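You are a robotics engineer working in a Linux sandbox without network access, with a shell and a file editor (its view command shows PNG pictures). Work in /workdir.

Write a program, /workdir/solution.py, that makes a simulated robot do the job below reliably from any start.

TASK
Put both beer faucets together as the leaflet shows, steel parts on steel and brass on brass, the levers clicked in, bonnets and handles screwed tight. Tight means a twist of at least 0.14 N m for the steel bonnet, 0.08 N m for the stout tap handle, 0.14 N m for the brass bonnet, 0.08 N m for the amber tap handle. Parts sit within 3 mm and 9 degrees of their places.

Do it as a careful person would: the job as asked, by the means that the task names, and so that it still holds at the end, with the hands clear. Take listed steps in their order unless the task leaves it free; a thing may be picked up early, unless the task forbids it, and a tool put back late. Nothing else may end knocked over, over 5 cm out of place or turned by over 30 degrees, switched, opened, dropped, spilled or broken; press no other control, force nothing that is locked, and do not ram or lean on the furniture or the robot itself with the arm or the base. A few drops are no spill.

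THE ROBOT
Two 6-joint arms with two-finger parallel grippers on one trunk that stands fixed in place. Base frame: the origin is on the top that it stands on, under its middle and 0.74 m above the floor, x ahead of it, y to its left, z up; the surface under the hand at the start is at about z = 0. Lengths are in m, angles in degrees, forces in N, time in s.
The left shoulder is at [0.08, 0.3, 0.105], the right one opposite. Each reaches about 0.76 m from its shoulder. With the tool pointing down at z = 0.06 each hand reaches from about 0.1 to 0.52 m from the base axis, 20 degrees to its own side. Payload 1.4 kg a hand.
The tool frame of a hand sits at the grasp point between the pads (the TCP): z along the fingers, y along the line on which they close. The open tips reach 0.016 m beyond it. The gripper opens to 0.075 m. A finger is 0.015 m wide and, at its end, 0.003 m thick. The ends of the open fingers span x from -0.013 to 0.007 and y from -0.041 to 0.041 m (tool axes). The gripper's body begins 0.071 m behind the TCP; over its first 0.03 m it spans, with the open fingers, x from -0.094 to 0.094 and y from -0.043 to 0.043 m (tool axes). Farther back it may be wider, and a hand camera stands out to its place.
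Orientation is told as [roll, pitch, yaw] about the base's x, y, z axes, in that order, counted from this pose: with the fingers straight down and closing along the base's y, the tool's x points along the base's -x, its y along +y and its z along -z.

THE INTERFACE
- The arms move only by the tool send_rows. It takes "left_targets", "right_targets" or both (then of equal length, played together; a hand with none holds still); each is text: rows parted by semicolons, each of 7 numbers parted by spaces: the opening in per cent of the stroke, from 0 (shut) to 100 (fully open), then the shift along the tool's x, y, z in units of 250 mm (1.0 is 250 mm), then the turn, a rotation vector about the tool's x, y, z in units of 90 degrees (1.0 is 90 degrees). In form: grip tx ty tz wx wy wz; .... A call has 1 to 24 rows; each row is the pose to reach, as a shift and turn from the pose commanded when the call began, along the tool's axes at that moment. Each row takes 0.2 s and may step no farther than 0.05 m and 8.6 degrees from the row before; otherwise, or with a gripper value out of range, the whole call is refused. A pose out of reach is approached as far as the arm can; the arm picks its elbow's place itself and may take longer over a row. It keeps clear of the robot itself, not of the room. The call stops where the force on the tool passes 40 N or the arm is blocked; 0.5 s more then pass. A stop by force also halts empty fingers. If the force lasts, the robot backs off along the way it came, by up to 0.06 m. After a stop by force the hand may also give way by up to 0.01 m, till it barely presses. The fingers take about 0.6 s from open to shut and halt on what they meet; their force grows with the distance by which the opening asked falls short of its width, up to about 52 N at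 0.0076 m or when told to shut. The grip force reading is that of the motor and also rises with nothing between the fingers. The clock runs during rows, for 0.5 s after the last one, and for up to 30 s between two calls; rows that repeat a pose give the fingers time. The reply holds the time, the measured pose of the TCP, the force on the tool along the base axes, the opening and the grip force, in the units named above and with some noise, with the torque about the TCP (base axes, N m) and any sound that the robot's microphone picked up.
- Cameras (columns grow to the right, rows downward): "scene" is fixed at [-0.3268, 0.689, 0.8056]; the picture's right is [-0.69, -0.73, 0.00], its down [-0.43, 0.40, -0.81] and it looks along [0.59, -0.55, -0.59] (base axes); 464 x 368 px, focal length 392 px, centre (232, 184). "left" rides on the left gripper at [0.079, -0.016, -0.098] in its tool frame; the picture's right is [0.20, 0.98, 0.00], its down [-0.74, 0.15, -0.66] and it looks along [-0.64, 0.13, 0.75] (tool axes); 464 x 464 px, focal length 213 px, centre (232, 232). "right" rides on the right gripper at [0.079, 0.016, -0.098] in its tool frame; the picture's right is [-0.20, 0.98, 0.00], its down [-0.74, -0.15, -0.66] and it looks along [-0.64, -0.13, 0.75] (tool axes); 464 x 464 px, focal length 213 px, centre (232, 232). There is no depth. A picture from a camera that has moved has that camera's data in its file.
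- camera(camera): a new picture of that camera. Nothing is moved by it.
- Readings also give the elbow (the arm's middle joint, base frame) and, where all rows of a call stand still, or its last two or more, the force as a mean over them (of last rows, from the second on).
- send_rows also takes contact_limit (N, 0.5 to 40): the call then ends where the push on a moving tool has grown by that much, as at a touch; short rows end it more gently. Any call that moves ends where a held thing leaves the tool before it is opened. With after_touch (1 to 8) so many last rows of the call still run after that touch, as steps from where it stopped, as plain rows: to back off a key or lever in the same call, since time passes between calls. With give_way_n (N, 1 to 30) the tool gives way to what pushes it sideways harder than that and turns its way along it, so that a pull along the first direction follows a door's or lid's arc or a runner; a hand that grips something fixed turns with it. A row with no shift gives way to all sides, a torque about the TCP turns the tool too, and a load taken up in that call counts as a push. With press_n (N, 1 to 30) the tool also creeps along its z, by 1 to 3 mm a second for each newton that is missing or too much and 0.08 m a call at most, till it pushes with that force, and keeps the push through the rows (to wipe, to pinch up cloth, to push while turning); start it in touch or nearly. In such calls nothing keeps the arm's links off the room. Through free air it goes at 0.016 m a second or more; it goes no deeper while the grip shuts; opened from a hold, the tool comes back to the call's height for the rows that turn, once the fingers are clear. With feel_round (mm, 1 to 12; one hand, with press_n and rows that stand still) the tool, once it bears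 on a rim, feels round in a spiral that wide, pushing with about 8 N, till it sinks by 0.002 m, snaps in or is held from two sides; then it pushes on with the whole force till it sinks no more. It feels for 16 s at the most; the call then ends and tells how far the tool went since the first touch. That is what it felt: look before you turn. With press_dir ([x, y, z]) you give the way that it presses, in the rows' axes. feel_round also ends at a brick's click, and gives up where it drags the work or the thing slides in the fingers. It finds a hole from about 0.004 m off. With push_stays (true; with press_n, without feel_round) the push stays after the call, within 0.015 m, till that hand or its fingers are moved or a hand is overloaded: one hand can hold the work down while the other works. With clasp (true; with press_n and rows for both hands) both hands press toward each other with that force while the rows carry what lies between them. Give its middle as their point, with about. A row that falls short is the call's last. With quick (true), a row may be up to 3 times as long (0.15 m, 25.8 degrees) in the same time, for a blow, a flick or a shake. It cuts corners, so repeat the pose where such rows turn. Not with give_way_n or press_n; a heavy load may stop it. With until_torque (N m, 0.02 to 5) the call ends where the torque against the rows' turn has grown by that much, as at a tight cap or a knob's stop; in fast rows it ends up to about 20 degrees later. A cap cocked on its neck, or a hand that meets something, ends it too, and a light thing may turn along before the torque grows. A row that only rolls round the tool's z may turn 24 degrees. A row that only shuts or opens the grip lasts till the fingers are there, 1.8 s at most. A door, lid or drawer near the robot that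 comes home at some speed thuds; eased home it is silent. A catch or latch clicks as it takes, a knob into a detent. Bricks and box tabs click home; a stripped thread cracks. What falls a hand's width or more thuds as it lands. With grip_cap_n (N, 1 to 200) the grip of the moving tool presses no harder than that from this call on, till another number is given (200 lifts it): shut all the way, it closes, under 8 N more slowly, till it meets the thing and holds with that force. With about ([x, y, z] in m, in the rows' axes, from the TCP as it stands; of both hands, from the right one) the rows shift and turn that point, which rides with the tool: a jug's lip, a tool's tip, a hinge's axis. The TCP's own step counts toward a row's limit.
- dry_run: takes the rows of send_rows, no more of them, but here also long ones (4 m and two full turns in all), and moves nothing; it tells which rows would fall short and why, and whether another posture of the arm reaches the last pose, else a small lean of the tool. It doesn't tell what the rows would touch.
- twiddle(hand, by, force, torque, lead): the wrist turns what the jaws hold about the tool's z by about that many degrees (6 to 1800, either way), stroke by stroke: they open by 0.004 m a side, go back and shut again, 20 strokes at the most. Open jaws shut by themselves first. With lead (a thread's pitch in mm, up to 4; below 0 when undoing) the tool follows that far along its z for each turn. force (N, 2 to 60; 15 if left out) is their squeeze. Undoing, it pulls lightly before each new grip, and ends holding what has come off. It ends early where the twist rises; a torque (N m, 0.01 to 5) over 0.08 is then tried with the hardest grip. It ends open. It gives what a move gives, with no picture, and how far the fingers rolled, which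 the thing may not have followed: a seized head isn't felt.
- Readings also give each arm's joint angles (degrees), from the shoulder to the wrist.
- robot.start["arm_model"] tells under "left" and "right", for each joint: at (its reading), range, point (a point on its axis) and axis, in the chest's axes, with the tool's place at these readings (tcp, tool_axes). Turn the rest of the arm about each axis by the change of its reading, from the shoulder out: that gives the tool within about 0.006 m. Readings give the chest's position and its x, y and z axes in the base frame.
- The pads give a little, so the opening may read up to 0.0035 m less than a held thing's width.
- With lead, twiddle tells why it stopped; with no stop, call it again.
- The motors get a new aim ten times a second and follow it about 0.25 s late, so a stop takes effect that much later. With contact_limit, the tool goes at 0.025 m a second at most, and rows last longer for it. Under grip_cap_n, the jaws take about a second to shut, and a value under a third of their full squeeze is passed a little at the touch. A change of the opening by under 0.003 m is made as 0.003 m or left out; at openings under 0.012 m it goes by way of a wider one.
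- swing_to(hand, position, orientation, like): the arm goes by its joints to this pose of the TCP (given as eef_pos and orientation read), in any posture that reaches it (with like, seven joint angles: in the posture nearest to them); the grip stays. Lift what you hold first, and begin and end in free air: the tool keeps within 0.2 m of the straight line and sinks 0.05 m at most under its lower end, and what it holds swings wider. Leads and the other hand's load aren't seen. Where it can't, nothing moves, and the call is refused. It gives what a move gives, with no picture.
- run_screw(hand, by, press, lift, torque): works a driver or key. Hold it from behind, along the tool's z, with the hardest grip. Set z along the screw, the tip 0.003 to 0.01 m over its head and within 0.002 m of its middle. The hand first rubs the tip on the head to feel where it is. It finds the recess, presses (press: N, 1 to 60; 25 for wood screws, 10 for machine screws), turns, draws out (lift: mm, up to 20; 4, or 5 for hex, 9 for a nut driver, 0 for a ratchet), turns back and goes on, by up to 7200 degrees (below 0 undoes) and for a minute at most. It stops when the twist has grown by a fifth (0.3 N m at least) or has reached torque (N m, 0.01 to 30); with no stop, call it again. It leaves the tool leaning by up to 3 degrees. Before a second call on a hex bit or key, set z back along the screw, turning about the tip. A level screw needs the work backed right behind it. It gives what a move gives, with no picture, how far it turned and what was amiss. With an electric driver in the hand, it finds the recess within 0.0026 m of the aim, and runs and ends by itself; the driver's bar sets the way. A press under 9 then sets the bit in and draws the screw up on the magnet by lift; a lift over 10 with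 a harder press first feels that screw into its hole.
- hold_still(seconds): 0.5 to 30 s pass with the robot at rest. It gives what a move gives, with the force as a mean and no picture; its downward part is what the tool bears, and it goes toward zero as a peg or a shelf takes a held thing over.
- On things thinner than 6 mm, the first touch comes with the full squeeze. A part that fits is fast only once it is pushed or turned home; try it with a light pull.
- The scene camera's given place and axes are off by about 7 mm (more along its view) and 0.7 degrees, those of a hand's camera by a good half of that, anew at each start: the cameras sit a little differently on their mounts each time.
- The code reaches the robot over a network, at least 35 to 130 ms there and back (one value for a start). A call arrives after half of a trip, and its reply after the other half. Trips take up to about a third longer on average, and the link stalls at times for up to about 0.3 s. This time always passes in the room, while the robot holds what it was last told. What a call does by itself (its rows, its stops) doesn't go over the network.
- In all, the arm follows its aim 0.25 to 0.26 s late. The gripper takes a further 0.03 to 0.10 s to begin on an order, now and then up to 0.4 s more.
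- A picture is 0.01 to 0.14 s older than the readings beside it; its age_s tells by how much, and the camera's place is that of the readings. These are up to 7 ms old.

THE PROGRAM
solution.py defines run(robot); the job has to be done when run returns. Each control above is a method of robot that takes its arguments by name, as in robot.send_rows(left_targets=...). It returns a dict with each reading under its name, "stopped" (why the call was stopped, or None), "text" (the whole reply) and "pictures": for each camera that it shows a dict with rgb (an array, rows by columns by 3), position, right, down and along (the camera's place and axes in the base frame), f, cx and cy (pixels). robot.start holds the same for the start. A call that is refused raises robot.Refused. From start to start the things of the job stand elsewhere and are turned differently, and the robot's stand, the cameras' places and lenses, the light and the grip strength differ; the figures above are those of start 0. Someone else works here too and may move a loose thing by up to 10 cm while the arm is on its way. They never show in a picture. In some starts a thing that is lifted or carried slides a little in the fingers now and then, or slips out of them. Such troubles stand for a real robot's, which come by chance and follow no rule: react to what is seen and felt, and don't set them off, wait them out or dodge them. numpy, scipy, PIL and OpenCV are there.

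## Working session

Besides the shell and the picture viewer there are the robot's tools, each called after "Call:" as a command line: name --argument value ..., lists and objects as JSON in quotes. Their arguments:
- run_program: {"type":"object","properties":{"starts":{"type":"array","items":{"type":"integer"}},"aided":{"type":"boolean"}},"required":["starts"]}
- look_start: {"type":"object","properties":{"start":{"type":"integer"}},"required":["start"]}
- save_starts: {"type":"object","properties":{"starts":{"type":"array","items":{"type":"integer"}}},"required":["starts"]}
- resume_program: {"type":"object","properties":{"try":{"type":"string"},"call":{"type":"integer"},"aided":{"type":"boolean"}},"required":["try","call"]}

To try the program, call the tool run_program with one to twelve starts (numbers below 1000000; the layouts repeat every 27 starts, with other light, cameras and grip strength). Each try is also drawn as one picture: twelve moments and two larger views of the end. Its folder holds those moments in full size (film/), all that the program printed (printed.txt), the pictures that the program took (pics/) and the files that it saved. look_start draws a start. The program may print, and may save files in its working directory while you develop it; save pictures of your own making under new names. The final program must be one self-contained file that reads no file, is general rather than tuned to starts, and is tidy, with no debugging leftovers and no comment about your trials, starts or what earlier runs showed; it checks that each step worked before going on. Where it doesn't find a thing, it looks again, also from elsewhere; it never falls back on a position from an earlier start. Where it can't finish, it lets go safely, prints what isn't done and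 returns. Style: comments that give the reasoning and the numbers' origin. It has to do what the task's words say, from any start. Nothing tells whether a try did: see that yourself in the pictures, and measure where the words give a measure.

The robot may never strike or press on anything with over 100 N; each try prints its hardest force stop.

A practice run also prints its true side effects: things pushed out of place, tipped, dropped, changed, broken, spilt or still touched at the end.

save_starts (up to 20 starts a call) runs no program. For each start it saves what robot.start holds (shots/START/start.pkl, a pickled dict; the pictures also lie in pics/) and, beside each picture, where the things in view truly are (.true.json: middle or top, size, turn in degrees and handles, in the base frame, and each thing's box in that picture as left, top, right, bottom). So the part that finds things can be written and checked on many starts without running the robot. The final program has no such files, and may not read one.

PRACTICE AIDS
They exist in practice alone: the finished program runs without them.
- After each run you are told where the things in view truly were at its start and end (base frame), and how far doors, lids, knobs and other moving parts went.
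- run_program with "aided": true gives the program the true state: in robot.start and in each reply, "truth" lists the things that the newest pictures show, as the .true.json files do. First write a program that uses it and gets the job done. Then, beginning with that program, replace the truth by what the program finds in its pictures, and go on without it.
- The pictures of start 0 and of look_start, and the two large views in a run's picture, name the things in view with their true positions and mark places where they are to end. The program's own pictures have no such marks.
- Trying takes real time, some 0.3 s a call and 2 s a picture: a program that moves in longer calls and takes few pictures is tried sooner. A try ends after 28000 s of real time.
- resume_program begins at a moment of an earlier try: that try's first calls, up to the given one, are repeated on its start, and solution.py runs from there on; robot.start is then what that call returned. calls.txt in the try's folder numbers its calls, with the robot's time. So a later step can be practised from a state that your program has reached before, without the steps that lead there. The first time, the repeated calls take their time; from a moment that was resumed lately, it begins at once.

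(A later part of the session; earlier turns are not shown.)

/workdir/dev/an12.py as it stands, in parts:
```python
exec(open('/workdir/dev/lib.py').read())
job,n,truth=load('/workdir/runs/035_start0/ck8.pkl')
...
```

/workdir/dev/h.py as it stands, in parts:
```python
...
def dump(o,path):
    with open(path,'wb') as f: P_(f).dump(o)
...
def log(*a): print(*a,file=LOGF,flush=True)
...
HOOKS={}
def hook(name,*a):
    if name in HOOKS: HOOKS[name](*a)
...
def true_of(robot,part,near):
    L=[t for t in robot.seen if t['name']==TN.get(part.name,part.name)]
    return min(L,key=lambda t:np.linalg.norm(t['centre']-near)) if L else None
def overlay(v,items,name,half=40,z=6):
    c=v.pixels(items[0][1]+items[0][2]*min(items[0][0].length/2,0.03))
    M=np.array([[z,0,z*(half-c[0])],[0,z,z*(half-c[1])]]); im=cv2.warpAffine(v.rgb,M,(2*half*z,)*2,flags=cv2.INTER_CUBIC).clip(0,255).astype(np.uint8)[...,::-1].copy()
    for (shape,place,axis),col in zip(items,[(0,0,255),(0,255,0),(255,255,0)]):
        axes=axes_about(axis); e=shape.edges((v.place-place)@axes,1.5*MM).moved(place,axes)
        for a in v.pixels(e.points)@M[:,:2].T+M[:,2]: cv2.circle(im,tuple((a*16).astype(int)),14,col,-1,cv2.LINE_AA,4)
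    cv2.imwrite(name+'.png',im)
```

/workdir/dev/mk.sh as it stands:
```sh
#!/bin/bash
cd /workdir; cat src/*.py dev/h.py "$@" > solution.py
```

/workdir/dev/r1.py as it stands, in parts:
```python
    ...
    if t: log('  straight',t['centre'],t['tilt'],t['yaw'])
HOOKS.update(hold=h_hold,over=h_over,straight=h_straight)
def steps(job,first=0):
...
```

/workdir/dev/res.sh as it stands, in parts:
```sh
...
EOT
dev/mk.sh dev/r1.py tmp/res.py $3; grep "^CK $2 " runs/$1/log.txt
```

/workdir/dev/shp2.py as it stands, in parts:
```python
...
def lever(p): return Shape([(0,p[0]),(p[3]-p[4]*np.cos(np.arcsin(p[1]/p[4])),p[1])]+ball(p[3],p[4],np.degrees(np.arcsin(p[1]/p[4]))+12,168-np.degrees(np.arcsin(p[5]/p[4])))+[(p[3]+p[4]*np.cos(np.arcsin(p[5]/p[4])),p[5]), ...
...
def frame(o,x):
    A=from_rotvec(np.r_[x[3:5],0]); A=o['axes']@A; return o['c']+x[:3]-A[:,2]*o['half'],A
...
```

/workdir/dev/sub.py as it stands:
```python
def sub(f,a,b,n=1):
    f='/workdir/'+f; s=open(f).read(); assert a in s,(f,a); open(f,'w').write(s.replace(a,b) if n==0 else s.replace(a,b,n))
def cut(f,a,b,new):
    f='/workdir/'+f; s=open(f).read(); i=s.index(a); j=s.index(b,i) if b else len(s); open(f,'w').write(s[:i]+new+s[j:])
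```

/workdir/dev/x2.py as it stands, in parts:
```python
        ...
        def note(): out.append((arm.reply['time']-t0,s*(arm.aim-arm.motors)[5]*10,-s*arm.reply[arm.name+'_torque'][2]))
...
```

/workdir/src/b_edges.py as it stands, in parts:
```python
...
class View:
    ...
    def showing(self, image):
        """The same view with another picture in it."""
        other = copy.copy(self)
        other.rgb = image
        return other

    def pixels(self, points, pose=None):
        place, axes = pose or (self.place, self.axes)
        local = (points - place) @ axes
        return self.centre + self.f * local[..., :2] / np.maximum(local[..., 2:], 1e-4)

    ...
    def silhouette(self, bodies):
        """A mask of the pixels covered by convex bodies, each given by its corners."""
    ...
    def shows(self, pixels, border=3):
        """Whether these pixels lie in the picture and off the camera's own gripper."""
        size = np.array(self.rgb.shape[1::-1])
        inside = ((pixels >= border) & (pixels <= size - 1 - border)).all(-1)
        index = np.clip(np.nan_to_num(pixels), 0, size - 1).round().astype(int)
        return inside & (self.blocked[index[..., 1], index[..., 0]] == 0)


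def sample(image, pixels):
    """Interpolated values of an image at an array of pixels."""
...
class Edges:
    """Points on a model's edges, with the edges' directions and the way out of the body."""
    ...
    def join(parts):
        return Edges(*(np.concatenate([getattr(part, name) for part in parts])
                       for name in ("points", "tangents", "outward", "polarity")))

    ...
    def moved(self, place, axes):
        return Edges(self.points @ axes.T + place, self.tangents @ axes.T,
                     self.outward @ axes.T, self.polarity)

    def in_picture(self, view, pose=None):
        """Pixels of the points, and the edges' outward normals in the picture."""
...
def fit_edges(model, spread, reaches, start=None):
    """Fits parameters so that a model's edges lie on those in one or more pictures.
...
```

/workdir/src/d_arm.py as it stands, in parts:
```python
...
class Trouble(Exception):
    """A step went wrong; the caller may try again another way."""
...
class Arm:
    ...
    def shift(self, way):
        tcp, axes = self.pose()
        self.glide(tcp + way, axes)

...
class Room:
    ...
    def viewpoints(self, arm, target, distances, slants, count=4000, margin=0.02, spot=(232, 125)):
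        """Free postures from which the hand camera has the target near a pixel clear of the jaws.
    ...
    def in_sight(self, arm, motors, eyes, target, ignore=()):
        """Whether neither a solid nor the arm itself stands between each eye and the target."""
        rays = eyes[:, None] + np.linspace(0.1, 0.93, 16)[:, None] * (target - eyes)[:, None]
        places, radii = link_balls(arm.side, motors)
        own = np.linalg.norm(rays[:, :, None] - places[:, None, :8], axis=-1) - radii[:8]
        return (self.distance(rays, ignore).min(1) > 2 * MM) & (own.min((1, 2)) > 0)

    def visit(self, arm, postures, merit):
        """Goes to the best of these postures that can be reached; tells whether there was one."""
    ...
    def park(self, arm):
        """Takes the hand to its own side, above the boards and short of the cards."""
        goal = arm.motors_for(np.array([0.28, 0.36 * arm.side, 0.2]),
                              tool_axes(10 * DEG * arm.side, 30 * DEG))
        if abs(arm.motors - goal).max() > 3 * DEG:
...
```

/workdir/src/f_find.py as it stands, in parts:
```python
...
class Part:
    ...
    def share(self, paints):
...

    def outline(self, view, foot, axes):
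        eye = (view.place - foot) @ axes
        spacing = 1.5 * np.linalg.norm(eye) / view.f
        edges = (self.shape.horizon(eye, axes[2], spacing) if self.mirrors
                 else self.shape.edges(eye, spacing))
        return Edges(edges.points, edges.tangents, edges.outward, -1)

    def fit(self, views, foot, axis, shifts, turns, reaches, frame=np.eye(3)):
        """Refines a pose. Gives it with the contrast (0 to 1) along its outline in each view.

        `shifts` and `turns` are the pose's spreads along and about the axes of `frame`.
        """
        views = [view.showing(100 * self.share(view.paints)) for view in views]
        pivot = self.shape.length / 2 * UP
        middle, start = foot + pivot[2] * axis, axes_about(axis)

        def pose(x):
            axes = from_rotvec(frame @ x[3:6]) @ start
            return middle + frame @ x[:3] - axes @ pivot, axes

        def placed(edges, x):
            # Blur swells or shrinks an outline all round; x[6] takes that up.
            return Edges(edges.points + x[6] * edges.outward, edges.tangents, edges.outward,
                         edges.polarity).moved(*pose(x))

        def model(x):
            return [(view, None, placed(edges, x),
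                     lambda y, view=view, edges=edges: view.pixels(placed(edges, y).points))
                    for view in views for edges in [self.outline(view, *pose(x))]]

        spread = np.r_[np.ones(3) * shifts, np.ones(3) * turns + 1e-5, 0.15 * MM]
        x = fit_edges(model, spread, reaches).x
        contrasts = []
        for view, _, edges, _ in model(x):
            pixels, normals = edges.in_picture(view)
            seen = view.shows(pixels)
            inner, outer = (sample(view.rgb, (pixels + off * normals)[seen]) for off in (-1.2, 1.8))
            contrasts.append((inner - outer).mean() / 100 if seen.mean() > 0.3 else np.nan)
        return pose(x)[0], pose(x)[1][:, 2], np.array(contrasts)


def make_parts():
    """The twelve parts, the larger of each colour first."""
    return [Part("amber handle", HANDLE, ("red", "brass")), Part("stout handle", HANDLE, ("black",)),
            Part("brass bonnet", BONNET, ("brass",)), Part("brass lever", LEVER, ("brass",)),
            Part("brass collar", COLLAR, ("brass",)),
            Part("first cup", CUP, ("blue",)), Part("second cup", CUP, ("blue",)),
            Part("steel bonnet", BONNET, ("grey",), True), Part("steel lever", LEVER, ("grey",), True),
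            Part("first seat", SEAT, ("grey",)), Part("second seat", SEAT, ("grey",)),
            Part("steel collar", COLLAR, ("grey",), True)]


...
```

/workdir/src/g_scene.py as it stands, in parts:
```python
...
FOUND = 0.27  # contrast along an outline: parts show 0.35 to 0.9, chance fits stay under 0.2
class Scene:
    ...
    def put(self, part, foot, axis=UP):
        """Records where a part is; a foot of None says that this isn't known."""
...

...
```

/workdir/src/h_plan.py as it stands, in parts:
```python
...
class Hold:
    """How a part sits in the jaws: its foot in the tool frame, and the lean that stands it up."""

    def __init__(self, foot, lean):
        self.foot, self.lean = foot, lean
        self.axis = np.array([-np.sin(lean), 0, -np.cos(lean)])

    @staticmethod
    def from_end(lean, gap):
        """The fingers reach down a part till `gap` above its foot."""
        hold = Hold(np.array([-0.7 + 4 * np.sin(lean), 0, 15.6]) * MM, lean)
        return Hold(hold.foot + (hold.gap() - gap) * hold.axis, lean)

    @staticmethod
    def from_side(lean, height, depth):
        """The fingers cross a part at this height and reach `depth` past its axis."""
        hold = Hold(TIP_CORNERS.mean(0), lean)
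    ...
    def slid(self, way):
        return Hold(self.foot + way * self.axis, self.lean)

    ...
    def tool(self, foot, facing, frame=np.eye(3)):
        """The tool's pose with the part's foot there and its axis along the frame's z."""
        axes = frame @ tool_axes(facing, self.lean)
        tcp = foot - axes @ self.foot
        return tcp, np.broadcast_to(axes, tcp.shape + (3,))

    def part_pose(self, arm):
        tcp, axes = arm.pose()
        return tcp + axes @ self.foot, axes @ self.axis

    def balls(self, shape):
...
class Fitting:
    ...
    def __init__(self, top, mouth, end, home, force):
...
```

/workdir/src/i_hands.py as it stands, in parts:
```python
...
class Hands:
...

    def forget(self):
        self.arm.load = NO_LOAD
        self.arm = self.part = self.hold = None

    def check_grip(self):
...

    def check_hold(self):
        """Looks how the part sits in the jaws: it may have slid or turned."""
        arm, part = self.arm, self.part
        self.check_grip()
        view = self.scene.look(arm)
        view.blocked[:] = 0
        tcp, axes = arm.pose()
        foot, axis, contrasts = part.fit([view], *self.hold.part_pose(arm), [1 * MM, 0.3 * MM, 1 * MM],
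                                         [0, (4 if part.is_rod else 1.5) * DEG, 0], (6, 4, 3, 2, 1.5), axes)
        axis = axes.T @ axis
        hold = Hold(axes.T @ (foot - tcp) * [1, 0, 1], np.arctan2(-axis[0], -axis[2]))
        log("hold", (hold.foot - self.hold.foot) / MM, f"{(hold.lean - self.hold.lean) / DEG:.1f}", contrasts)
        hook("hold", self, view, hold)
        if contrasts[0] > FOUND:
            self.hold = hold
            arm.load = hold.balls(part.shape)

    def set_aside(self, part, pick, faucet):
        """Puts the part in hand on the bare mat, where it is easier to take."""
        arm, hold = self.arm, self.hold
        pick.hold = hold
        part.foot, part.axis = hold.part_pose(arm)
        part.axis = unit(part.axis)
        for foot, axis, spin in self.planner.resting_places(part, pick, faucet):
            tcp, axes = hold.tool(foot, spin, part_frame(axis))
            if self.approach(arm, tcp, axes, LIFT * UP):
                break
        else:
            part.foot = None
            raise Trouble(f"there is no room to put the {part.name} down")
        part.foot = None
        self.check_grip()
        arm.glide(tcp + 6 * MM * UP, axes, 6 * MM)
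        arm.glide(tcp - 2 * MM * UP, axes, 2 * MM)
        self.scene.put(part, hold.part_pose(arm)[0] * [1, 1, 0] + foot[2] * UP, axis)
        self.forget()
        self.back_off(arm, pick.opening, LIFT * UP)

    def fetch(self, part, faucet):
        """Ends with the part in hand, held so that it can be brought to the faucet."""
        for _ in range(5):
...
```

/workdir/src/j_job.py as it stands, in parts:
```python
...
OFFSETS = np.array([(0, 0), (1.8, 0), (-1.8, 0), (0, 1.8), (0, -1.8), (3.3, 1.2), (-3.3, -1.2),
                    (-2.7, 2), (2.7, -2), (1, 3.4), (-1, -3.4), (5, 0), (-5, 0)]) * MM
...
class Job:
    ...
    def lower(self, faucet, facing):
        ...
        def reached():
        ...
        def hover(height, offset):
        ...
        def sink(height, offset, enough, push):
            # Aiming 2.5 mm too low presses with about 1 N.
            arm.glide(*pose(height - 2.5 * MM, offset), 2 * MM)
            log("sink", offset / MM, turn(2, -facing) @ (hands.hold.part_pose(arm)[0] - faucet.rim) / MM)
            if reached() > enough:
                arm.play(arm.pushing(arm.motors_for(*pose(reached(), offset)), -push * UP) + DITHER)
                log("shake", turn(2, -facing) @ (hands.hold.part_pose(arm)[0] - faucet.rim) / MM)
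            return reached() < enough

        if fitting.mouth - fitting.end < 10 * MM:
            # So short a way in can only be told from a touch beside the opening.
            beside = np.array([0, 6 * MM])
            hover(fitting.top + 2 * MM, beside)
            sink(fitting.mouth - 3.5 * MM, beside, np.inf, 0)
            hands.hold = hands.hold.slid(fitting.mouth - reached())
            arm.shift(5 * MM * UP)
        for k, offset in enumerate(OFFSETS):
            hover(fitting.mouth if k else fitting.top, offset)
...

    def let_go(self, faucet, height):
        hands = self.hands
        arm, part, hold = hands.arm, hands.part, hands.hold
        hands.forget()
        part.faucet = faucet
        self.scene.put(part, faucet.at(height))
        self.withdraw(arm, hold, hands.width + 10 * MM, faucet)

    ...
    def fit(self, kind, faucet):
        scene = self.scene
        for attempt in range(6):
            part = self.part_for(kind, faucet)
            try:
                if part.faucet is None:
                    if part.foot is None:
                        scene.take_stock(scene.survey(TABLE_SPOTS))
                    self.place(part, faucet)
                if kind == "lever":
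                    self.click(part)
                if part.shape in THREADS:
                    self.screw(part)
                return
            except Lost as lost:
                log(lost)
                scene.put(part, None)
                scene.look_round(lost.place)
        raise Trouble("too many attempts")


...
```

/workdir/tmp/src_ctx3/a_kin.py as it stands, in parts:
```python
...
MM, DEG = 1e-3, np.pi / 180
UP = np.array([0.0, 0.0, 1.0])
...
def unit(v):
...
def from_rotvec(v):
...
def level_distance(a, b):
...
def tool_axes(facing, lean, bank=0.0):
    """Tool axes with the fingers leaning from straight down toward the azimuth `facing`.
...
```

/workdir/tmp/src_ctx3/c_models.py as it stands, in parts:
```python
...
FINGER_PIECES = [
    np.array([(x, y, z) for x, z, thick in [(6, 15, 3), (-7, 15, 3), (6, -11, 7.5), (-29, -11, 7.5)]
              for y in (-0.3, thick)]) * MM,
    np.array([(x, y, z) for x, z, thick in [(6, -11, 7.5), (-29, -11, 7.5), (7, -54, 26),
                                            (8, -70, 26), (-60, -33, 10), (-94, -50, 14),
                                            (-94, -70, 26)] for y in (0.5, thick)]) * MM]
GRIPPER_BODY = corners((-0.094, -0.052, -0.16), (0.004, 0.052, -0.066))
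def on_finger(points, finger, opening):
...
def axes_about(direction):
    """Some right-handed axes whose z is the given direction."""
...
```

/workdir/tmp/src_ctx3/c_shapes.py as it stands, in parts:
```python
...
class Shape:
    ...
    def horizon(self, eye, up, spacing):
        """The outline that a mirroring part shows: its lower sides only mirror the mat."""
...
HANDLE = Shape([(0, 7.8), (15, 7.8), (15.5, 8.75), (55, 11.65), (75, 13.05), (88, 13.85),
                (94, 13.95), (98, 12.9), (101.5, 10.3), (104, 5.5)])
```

View /workdir/tmp/m.png

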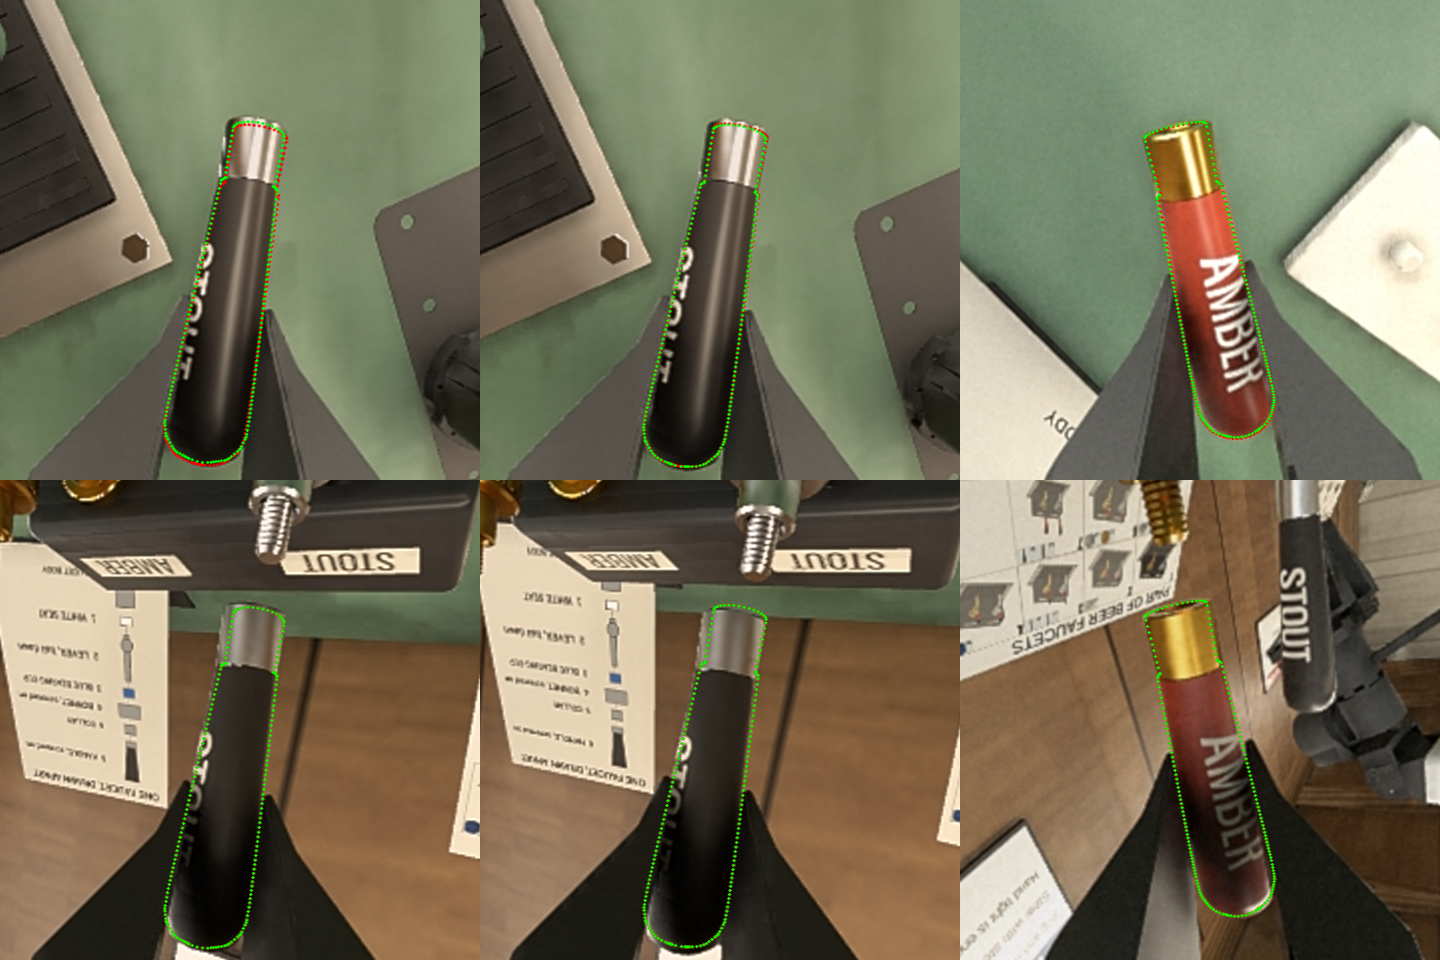

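```bash
cd /workdir; cat > dev/x0.py <<'EOT'
def run(robot):
    def look(tag):
        rep=robot.camera(camera='left'); cv2.imwrite(tag+'.png',np.asarray(rep['pictures']['left']['rgb'])[...,::-1])
        T=rep['truth']; T=T.get('things') if isinstance(T,dict) else T
        for t in T:
            if t['centre'][2]>0.1 and t['centre'][0]<0.4 and 'brass' not in t['name']: print(tag,t['name'],t['centre'],t['tilt'],t['yaw'],t['foot_top_z'])
    look('a')
    r=robot.send_rows(left_targets='46 0 0 0 0 0 0;46 0 0 0 0 0 0'); print(r['text'][:100],r.get('heard')); look('b')
EOT
dev/mk.sh dev/x0.py
```

```text
(no output)
```

Call:
resume_program --try "053_start0" --call 835 --aided true

```text
start 0: the program ran to its end; ended at 1447 s after 3 calls; force stops 0; side effects: none; picture: runs/054_start0/film.png
truly, at the start (base frame, m): bearing cup middle [0.45, 0.145, 0.006], turned -171.0 degrees; lever seat middle [0.326, -0.376, 0.005], turned -149.0 degrees; steel lever middle [0.339, -0.099, 0.009], turned -74.0 degrees; steel bonnet middle [0.179, -0.209, 0.009], turned 149.0 degrees; stout tap handle middle [0.168, 0.202, 0.012], turned -19.0 degrees; brass lever middle [0.295, 0.218, 0.007], turned -65.0 degrees; brass bonnet middle [0.394, 0.18, 0.009], turned -73.0 degrees; amber tap handle middle [0.402, -0.305, 0.011], turned -30.0 degrees; drying board middle [0.36, 0.305, 0.014], turned -90.0 degrees; drying board middle [0.338, -0.228, 0.014], turned -76.0 degrees; faucet parts card middle [0.581, -0.264, 0.142], turned -99.0 degrees; leaflet middle [0.597, 0.41, 0.133], turned -77.0 degrees
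truly, at the end (base frame, m): steel collar middle [0.235, 0.11, 0.147], turned 1.0 degrees; brass collar middle [0.235, -0.011, 0.147], turned 72.0 degrees; steel lever middle [0.235, 0.11, 0.136], turned -112.0 degrees; steel bonnet middle [0.235, 0.11, 0.132], turned 166.0 degrees; stout tap handle middle [0.295, 0.22, 0.013], turned 170.0 degrees; brass lever middle [0.235, -0.01, 0.136], turned 150.0 degrees; brass bonnet middle [0.235, -0.01, 0.132], turned -110.0 degrees; amber tap handle middle [0.402, -0.305, 0.011], turned -30.0 degrees; drying board middle [0.338, -0.228, 0.014], turned -76.0 degrees; drying board middle [0.36, 0.305, 0.014], turned -90.0 degrees; faucet parts card middle [0.581, -0.264, 0.142], turned -99.0 degrees
a steel collar [0.235, 0.11, 0.147] 0 1.0 [0.14, 0.154]
a steel lever [0.235, 0.11, 0.136] 0 -111.0 [0.105, 0.166]
a steel bonnet [0.235, 0.11, 0.132] 0 166.0 [0.123, 0.14]
a stout tap handle [0.237, 0.113, 0.207] 17 -106.0 [0.152, 0.262]
time: 1447.3
left_eef_pos: [0.2367, 0.1248, 0.2182]
left_orientation: [-11.4, -59.0, -78.9]
left_wri thud, thud
b steel collar [0.235, 0.11, 0.147] 0 1.0 [0.14, 0.154]
b steel lever [0.235, 0.11, 0.136] 1 -112.0 [0.105, 0.167]
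b steel bonnet [0.235, 0.11, 0.132] 0 166.0 [0.123, 0.14]
```

```bash
cd /workdir/runs/054_start0; cat printed.txt | cut -c1-200; python3 -c "
import cv2,numpy as np
cv2.imwrite('/workdir/tmp/m.png',cv2.resize(np.hstack([cv2.imread(f)[40:340,110:360] for f in ['a.png','b.png']]),None,fx=2.5,fy=2.5,interpolation=cv2.INTER_CUBIC))"
```

```text
a steel collar [0.235, 0.11, 0.147] 0 1.0 [0.14, 0.154]
a steel lever [0.235, 0.11, 0.136] 0 -111.0 [0.105, 0.166]
a steel bonnet [0.235, 0.11, 0.132] 0 166.0 [0.123, 0.14]
a stout tap handle [0.237, 0.113, 0.207] 17 -106.0 [0.152, 0.262]
time: 1447.3
left_eef_pos: [0.2367, 0.1248, 0.2182]
left_orientation: [-11.4, -59.0, -78.9]
left_wri thud, thud
b steel collar [0.235, 0.11, 0.147] 0 1.0 [0.14, 0.154]
b steel lever [0.235, 0.11, 0.136] 1 -112.0 [0.105, 0.167]
b steel bonnet [0.235, 0.11, 0.132] 0 166.0 [0.123, 0.14]
```

View /workdir/tmp/m.png

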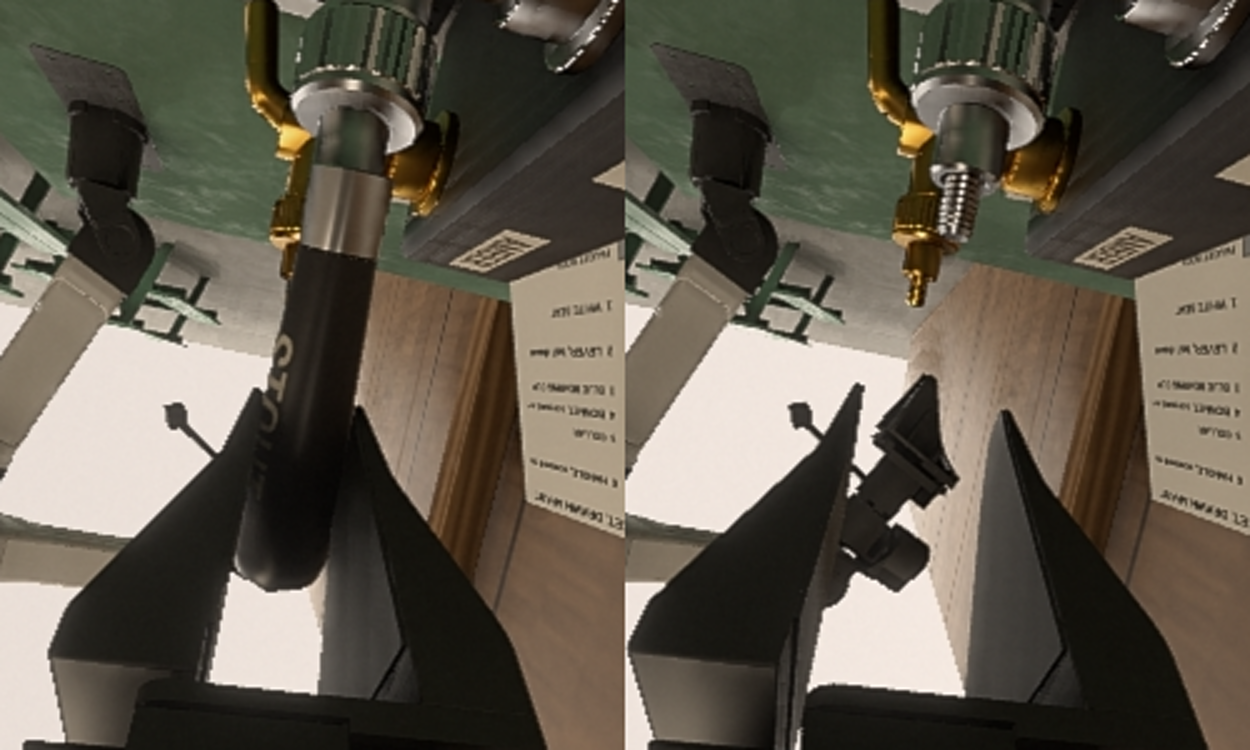

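```bash
cd /workdir
cat > tmp/e.py <<'EOT'
import sys; sys.path.insert(0,'/workdir/dev')
from sub import *
cut('src/f_find.py','    def outline(self','def make_parts','''    def outline(self, view, foot, axes):
        eye = (view.place - foot) @ axes
        spacing = 1.5 * np.linalg.norm(eye) / view.f
        edges = (self.shape.horizon(eye, axes[2], spacing) if self.mirrors
                 else self.shape.edges(eye, spacing))
        # In a picture of its own paint a part is bright; in full colour any step will do.
        return Edges(edges.points, edges.tangents, edges.outward, 0 if view.rgb.ndim == 3 else -1)

    def fit(self, views, foot, axis, shifts, turns, reaches, frame=np.eye(3), by_paint=True):
        """Refines a pose. Gives it with the contrast (0 to 1) along its outline in each view.

        `shifts` and `turns` are the pose's spreads along and about the axes of `frame`.
        """
        if by_paint:
            views = [view.showing(100 * self.share(view.paints)) for view in views]
        pivot = self.shape.length / 2 * UP
        middle, start = foot + pivot[2] * axis, axes_about(axis)

        def pose(x):
            axes = from_rotvec(frame @ x[3:6]) @ start
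            return middle + frame @ x[:3] - axes @ pivot, axes

        def placed(edges, x):
            # Blur swells or shrinks an outline all round; x[6] takes that up.
            return Edges(edges.points + x[6] * edges.outward, edges.tangents, edges.outward,
                         edges.polarity).moved(*pose(x))

        def model(x):
            return [(view, None, placed(edges, x),
                     lambda y, view=view, edges=edges: view.pixels(placed(edges, y).points))
                    for view in views for edges in [self.outline(view, *pose(x))]]

        spread = np.r_[np.ones(3) * shifts, np.ones(3) * turns + 1e-5, 0.15 * MM]
        x = fit_edges(model, spread, reaches).x
        contrasts = [contrast_along(view, *edges.in_picture(view)) for view, _, edges, _ in model(x)]
        return pose(x)[0], pose(x)[1][:, 2], np.array(contrasts)

    def seek(self, views, foot, axis, frame):
        """Like fit, against any background, for a part that may have slid or pivoted in the jaws.

        It is sought within 9 mm and 18 degrees in the x-z plane of `frame`.
        """
        middle, best = foot + self.shape.length / 2 * axis, (-np.inf, foot, axis)
        slides = np.stack(np.meshgrid(np.arange(-9, 9.1, 1.2), 0, np.arange(-9, 9.1, 1.2)), -1)
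        slides = slides.reshape(-1, 3) * MM @ frame.T
        for angle in np.arange(-18, 18.1, 1.5) * DEG:
            turned = from_rotvec(angle * frame[:, 1]) @ axis
            place, axes = middle - self.shape.length / 2 * turned, axes_about(turned)
            # Of outlines that show alike, the one nearer to the old pose is the likelier.
            scores = -0.1 * abs(angle) - 3 * np.linalg.norm(slides, axis=1)
            for view in views:
                edges = self.outline(view, place, axes).moved(place, axes)[::2]
                scores += np.nan_to_num(contrast_along(
                    view, view.pixels(edges.points + slides[:, None]), edges.in_picture(view)[1]))
            best = max(best, (scores.max(), place + slides[scores.argmax()], turned),
                       key=lambda pose: pose[0])
        return self.fit(views, *best[1:], 2 * MM, 2 * DEG, (3, 2, 1.5, 1.5), by_paint=False)


def contrast_along(view, pixels, normals):
    """The mean step (0 to 1) across outlines; NaN where too little of one is in view."""
    seen = view.shows(pixels)
    step = sample(view.rgb, pixels - 1.2 * normals) - sample(view.rgb, pixels + 1.8 * normals)
    step = np.tanh(np.linalg.norm(step, axis=-1) / 50) if view.rgb.ndim == 3 else step / 100
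    return (step * seen).sum(-1) / np.where(seen.mean(-1) > 0.3, seen.sum(-1), np.nan)


''')
cut('src/h_plan.py','    def __init__(self, foot, lean):','    @staticmethod\n    def from_end','''    def __init__(self, foot, lean, bank=0.0):
        self.foot, self.lean, self.bank = foot, lean, bank
        self.axis = tool_axes(0, lean, bank)[2]

    @staticmethod
    def on(arm, foot, axis, centred=True):
        """The hold of a hand on a part in this pose. Closing jaws centre it and turn it square."""
        tcp, axes = arm.pose()
        foot, axis = np.array([foot - tcp, axis]) @ axes * [1, not centred, 1]
        return Hold(foot, np.arctan2(-axis[0], -axis[2]), np.arcsin(axis[1]))

''')
sub('src/h_plan.py','return Hold(self.foot + way * self.axis, self.lean)','return Hold(self.foot + way * self.axis, self.lean, self.bank)')
sub('src/h_plan.py','axes = frame @ tool_axes(facing, self.lean)','axes = frame @ tool_axes(facing, self.lean, self.bank)')
cut('src/i_hands.py','        tcp, axes = arm.pose()\n        # The jaws centre','        scene.put(part, None)\n        arm.shift','''        self.arm, self.part, self.width = arm, part, arm.width
        self.note(Hold.on(arm, part.foot, part.axis))
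''')
sub('src/i_hands.py','''    def forget(self):''','''    def note(self, hold):
        self.hold, self.arm.load = hold, hold.balls(self.part.shape)

    def forget(self):''')
cut('src/i_hands.py','    def check_hold','    def set_aside','''    def check_hold(self):
        """Looks how far the part has slid in the jaws. One camera can't tell how it leans."""
        arm, part = self.arm, self.part
        self.check_grip()
        view = self.scene.look(arm)
        view.blocked[:] = 0
        foot, axis, contrasts = part.fit([view], *self.hold.part_pose(arm), [1 * MM, 0.3 * MM, 1 * MM],
                                         0, (6, 4, 3, 2, 1.5), arm.pose()[1])
        hold = Hold.on(arm, foot, axis)
        log("hold", (hold.foot - self.hold.foot) / MM, contrasts)
        hook("hold", self, view, hold)
        if contrasts[0] > FOUND:
            self.note(hold)

    def post_watch(self):
        """Brings the other hand's camera beside the rod in hand; tells whether it got there."""
        room, watcher = self.room, self.arms[-self.arm.side]
        foot, axis = self.hold.part_pose(self.arm)
        target, across = foot + 0.4 * self.part.shape.length * axis, self.arm.pose()[1][:, 1]
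        for farthest in (0.22, 0.32):
            postures, eyes = room.viewpoints(watcher, target, (farthest - 0.1, farthest),
                                             (45 * DEG, 90 * DEG), 20000, 0.03)
            aside = abs(unit(eyes - target) @ across)
            usable = (room.in_sight(watcher, postures, eyes, foot) & (aside > 0.45)
                      & ((eyes - target) @ self.arm.pose()[1][:, 2] > -0.05))
            merit = aside - 3 * np.linalg.norm(eyes - target, axis=1)
            log("watch", len(postures), usable.sum(), merit[usable].max(initial=-9))
            if room.visit(watcher, postures[usable], merit[usable]):
                return True
        return False

    def watch(self):
        """Finds with both hands' cameras how the rod sits in the jaws; tells whether it shows."""
        arm = self.arm
        self.check_grip()
        tcp, axes = arm.pose()
        own, other = arm.look(), self.arms[-arm.side].look()
        other.blocked |= other.silhouette([
            tcp + on_finger(piece, finger, arm.width) @ axes.T
            for piece in FINGER_PIECES + [GRIPPER_BODY] for finger in (-1, 1)])
        foot, axis, contrasts = self.part.seek([own, other], *self.hold.part_pose(arm), axes)
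        hold = Hold.on(arm, foot, axis, centred=False)
        log("watched", (hold.foot - self.hold.foot) / MM, f"{(hold.lean - self.hold.lean) / DEG:.1f} bank {hold.bank / DEG:.1f}", contrasts)
        hook("watch", self, [own, other], hold)
        if contrasts[1] > 0.45:
            self.note(hold)
        return contrasts[1] > 0.45

''')
cut('src/j_job.py','        if fitting.mouth - fitting.end < 10 * MM:','    def let_go','''        watched = hands.part.shape is HANDLE and hands.post_watch() and hands.watch()
        if fitting.mouth - fitting.end < 10 * MM and not watched:
            # So short a way in can only be told from a touch beside the opening.
            beside = np.array([0, 6 * MM])
            hover(fitting.top + 2 * MM, beside)
            sink(fitting.mouth - 3.5 * MM, beside, np.inf, 0)
            hands.note(hands.hold.slid(fitting.mouth - reached()))
            arm.shift(5 * MM * UP)
        for k, offset in enumerate(OFFSETS):
            hover(fitting.mouth if k else fitting.top, offset)
            sunk = sink(fitting.mouth - probe, offset, fitting.mouth - 0.5 * probe, 2.5)
            if watched and hands.watch():
                # A handle pivots easily in the jaws, and may go down beside the lever.
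                foot = hands.hold.part_pose(arm)[0]
                sunk = reached() < fitting.mouth - 0.5 * probe and level_distance(foot, faucet.rim) < 5 * MM
            if sunk:
                break
            arm.shift((fitting.mouth + 4 * MM - reached()) * UP)
            hands.check_grip()
        else:
            raise Trouble(f"the {hands.part.name} won't go on")
        if fitting.end < fitting.mouth - probe:
            sink(fitting.end, OFFSETS[0], fitting.end + 2 * MM, 3.5)
        hands.check_grip()
        self.room.park(self.arms[-arm.side])

''')
sub('dev/r1.py','HOOKS.update(','''def h_watch(h,views,hold):
    r=h.scene.robot; f,a=hold.part_pose(h.arm); mid=f+a*h.part.shape.length/2; t=true_of(r,h.part,mid); name=f'{r.n:04d}_watch'
    for k,v in enumerate(views): overlay(v,[(h.part.shape,*h.hold.part_pose(h.arm)),(h.part.shape,f,a)],name+str(k),120,2)
    vs=[v.showing(v.rgb.astype(np.uint8)) for v in views]; dump((vs,h.part,h.hold,hold,h.arm.pose(),t),name+'.pkl')
    if t: log('  true watch',(mid-t['centre'])/MM,'tilt %.0f/%d'%(np.arccos(a[2])/DEG,t['tilt']))
HOOKS.update(watch=h_watch,''')
EOT
python3 tmp/e.py; dev/res.sh 036_start0 10 dev/x4.py
```

```text
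CK 10 754
```

Call:
resume_program --try "036_start0" --call 754 --aided true

```text
start 0: the program ran to its end; ended at 1698 s after 226 calls; force stops 0; side effects: faucet handle0 is still touched; picture: runs/055_start0/film.png
truly, at the start (base frame, m): bearing cup middle [0.45, 0.145, 0.006], turned -171.0 degrees; lever seat middle [0.326, -0.376, 0.005], turned -149.0 degrees; steel lever middle [0.339, -0.099, 0.009], turned -74.0 degrees; steel bonnet middle [0.179, -0.209, 0.009], turned 149.0 degrees; stout tap handle middle [0.168, 0.202, 0.012], turned -19.0 degrees; brass lever middle [0.295, 0.218, 0.007], turned -65.0 degrees; brass bonnet middle [0.394, 0.18, 0.009], turned -73.0 degrees; amber tap handle middle [0.402, -0.305, 0.011], turned -30.0 degrees; drying board middle [0.36, 0.305, 0.014], turned -90.0 degrees; drying board middle [0.338, -0.228, 0.014], turned -76.0 degrees; faucet parts card middle [0.581, -0.264, 0.142], turned -99.0 degrees; leaflet middle [0.597, 0.41, 0.133], turned -77.0 degrees
truly, at the end (base frame, m): steel collar middle [0.235, 0.11, 0.147], turned -102.0 degrees; brass collar middle [0.235, -0.011, 0.147], turned 72.0 degrees; steel lever middle [0.235, 0.11, 0.136], turned -38.0 degrees; steel bonnet middle [0.235, 0.11, 0.132], turned 166.0 degrees; stout tap handle middle [0.236, 0.111, 0.206], turned 32.0 degrees; brass lever middle [0.235, -0.01, 0.136], turned 150.0 degrees; brass bonnet middle [0.235, -0.01, 0.132], turned -110.0 degrees; amber tap handle middle [0.402, -0.305, 0.011], turned -30.0 degrees; drying board middle [0.338, -0.228, 0.014], turned -76.0 degrees; faucet parts card middle [0.581, -0.264, 0.142], turned -99.0 degrees; drying board middle [0.36,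 0.305, 0.014], turned -90.0 degrees
CK down 055_start0 call 851 t 1517.8
Traceback (most recent call last):
  File "solution.py", line 2565, in steps
    try: job.fit(kind,f)
         ~~~~~~~^^^^^^^^
  File "solution.py", line 2461, in fit
    self.screw(part)
    ~~~~~~~~~~^^^^^^
  File "solution.py", line 2424, in screw
    if self.tighten(part):
       ~~~~~~~~~~~~^^^^^^
  File "solution.py", line 2596, in exp
    for side in (10,13,16,19,22): turn_(1,3,side)
                                  ~~~~~^^^^^^^^^^
  File "solution.py", line 2587, in turn_
    tw=job.stroke(arm,hold,foot,u,v,load); out.append((tw,*state()))
  File "solution.py", line 2351, in stroke
    arm.trace(*hold.tool(foot, facings), forces)
    ~~~~~~~~~^^^^^^^^^^^^^^^^^^^^^^^^^^^^^^^^^^^
  File "solution.py", line 800, in trace
    raise Trouble(f"the {self.name} hand was stopped: {stop}")
<run_path>.Trouble: the left hand was stopped: stopped in row 2 (left hand): the arm was blocked; the commanded pose is now the measured one
```

```bash
cd /workdir; cat runs/055_start0/log.txt | cut -c1-220; tail -5 runs/055_start0/printed.txt; cat > dev/mm.py <<'EOT'
import sys,cv2,numpy as np
n=int(sys.argv[1]); side=int(sys.argv[2]); ims=[]
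for f in sys.argv[3:]:
    im=cv2.resize(cv2.imread(f),(side,side),interpolation=cv2.INTER_AREA); cv2.putText(im,'/'.join(f.split('/')[-2:])[:-4].replace('start',''),(3,12),0,0.42,(255,255,0),1); ims.append(im)
ims+=[0*ims[0]]*(-len(ims)%n)
cv2.imwrite('/workdir/tmp/m.png',np.vstack([np.hstack(ims[k:k+n]) for k in range(0,len(ims),n)]))
EOT
python3 dev/mm.py 2 480 runs/055_start0/*watch?.png
```

```text
===== 10 handle steel call 754 t 1296.5
stout handle left lean 64 merit 0.97 
felt 0.0 seen 1.4
hold [0.86 0.   0.73] [0.36]
  true hold [4.96 0.49 0.76] tilt 87/87
  true over [ 4.8   0.26 -0.08] tilt 1/2
watch 46 39 0.4600202123426188
watched [-0.33 -1.08 -0.56] -0.6 bank 0.4 [0.74 0.82]
  true watch [3.69 0.09 0.47] tilt 1/2
sink [0. 0.] [-0.97  0.81 28.46]
watched [-0.76 -0.34  0.27] 0.2 bank 1.0 [0.72 0.84]
  true watch [ 3.62 -0.92  0.91] tilt 1/1
sink [0. 0.] [ 0.13  0.4  28.51]
left 1000 twist 0.05 width 25.2 
left 880 twist -0.10 width 25.7 
left 760 twist 0.01 width 25.2 
left 640 twist 0.10 width 25.2 
left 520 twist 0.00 width 25.9 
left 400 twist 0.11 width 25.6 
left 280 twist -0.00 width 25.4 
left 160 twist -0.04 width 25.6 
left 40 twist 0.01 width 25.9 
left -80 twist 0.22 width 25.0 
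left 32.0 [-22.5 -30.  -37.5 -45.  -52.5 -60.  -67.5]
cw pull 0 side 0 g 52 tw [0.11 0.07 0.03 0.06 0.14 0.13] rel [89 89 89 89 89 89] tilt 1.0 z 0.105 
cw pull 0 side 0 g 52 tw [0.06 0.01 0.06 0.03 0.04 0.05] rel [89 88 89 89 89 89] tilt 1.0 z 0.105 
cw pull 3 side 7 g 30 tw [0.14 0.25 0.2  0.22 0.29 0.27] rel [86 83 80 79 78 77] tilt 4.0 z 0.106 
cw pull 3 side 7 g 30 tw [0.23 0.26 0.17 0.18 0.24 0.24] rel [77 74 74 74 74 75] tilt 4.0 z 0.106 
  seat 4 (74.0, -91.0, 2, 0.106)
  dither (74.0, -91.0, 2, 0.106)
cw pull 3 side 7 g 30 tw [0.26 0.25 0.26 0.25 0.29 0.26] rel [74 74 75 74 74 74] tilt 4.0 z 0.106 
  seat 8 (74.0, -92.0, 3, 0.106)
  dither (74.0, -92.0, 3, 0.106)
cw pull 3 side 7 g 38 tw [0.2  0.24 0.23 0.27 0.24 0.33] rel [74 73 71 71 71 70] tilt 4.0 z 0.106 
  seat 6 (70.0, -94.0, 3, 0.106)
  dither (71.0, -94.0, 2, 0.106)
cw pull 3 side 7 g 38 tw [0.21 0.21 0.18 0.23 0.28 0.2 ] rel [70 70 70 70 69 69] tilt 4.0 z 0.106 
cw pull 3 side 10 g 52 tw [0.34 0.39 0.32 0.29 0.39 0.4 ] rel [69 69 70 69 70 69] tilt 4.0 z 0.106 
cw pull 3 side 13 g 52 tw [0.24 0.21 0.23 0.23 0.21 0.13] rel [69 69 69 69 69 69] tilt 5.0 z 0.106 
cw pull 3 side 16 g 52 tw [0.25 0.32 0.31 0.27 0.25 0.31] rel [69 69 69 69 69 69] tilt 6.0 z 0.106 
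Traceback (most recent call last):
  File "solution.py", line 2565, in steps
    try: job.fit(kind,f)
         ~~~~~~~^^^^^^^^
  File "solution.py", line 2461, in fit
    self.screw(part)
    ~~~~~~~~~~^^^^^^
  File "solution.py", line 2424, in screw
    if self.tighten(part):
       ~~~~~~~~~~~~^^^^^^
  File "solution.py", line 2596, in exp
    for side in (10,13,16,19,22): turn_(1,3,side)
                                  ~~~~~^^^^^^^^^^
  File "solution.py", line 2587, in turn_
    tw=job.stroke(arm,hold,foot,u,v,load); out.append((tw,*state()))
  File "solution.py", line 2351, in stroke
    arm.trace(*hold.tool(foot, facings), forces)
    ~~~~~~~~~^^^^^^^^^^^^^^^^^^^^^^^^^^^^^^^^^^^
  File "solution.py", line 800, in trace
    raise Trouble(f"the {self.name} hand was stopped: {stop}")
<run_path>.Trouble: the left hand was stopped: stopped in row 2 (left hand): the arm was blocked; the commanded pose is now the measured one

    arm.trace(*hold.tool(foot, facings), forces)
    ~~~~~~~~~^^^^^^^^^^^^^^^^^^^^^^^^^^^^^^^^^^^
  File "solution.py", line 800, in trace
    raise Trouble(f"the {self.name} hand was stopped: {stop}")
<run_path>.Trouble: the left hand was stopped: stopped in row 2 (left hand): the arm was blocked; the commanded pose is now the measured one
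```

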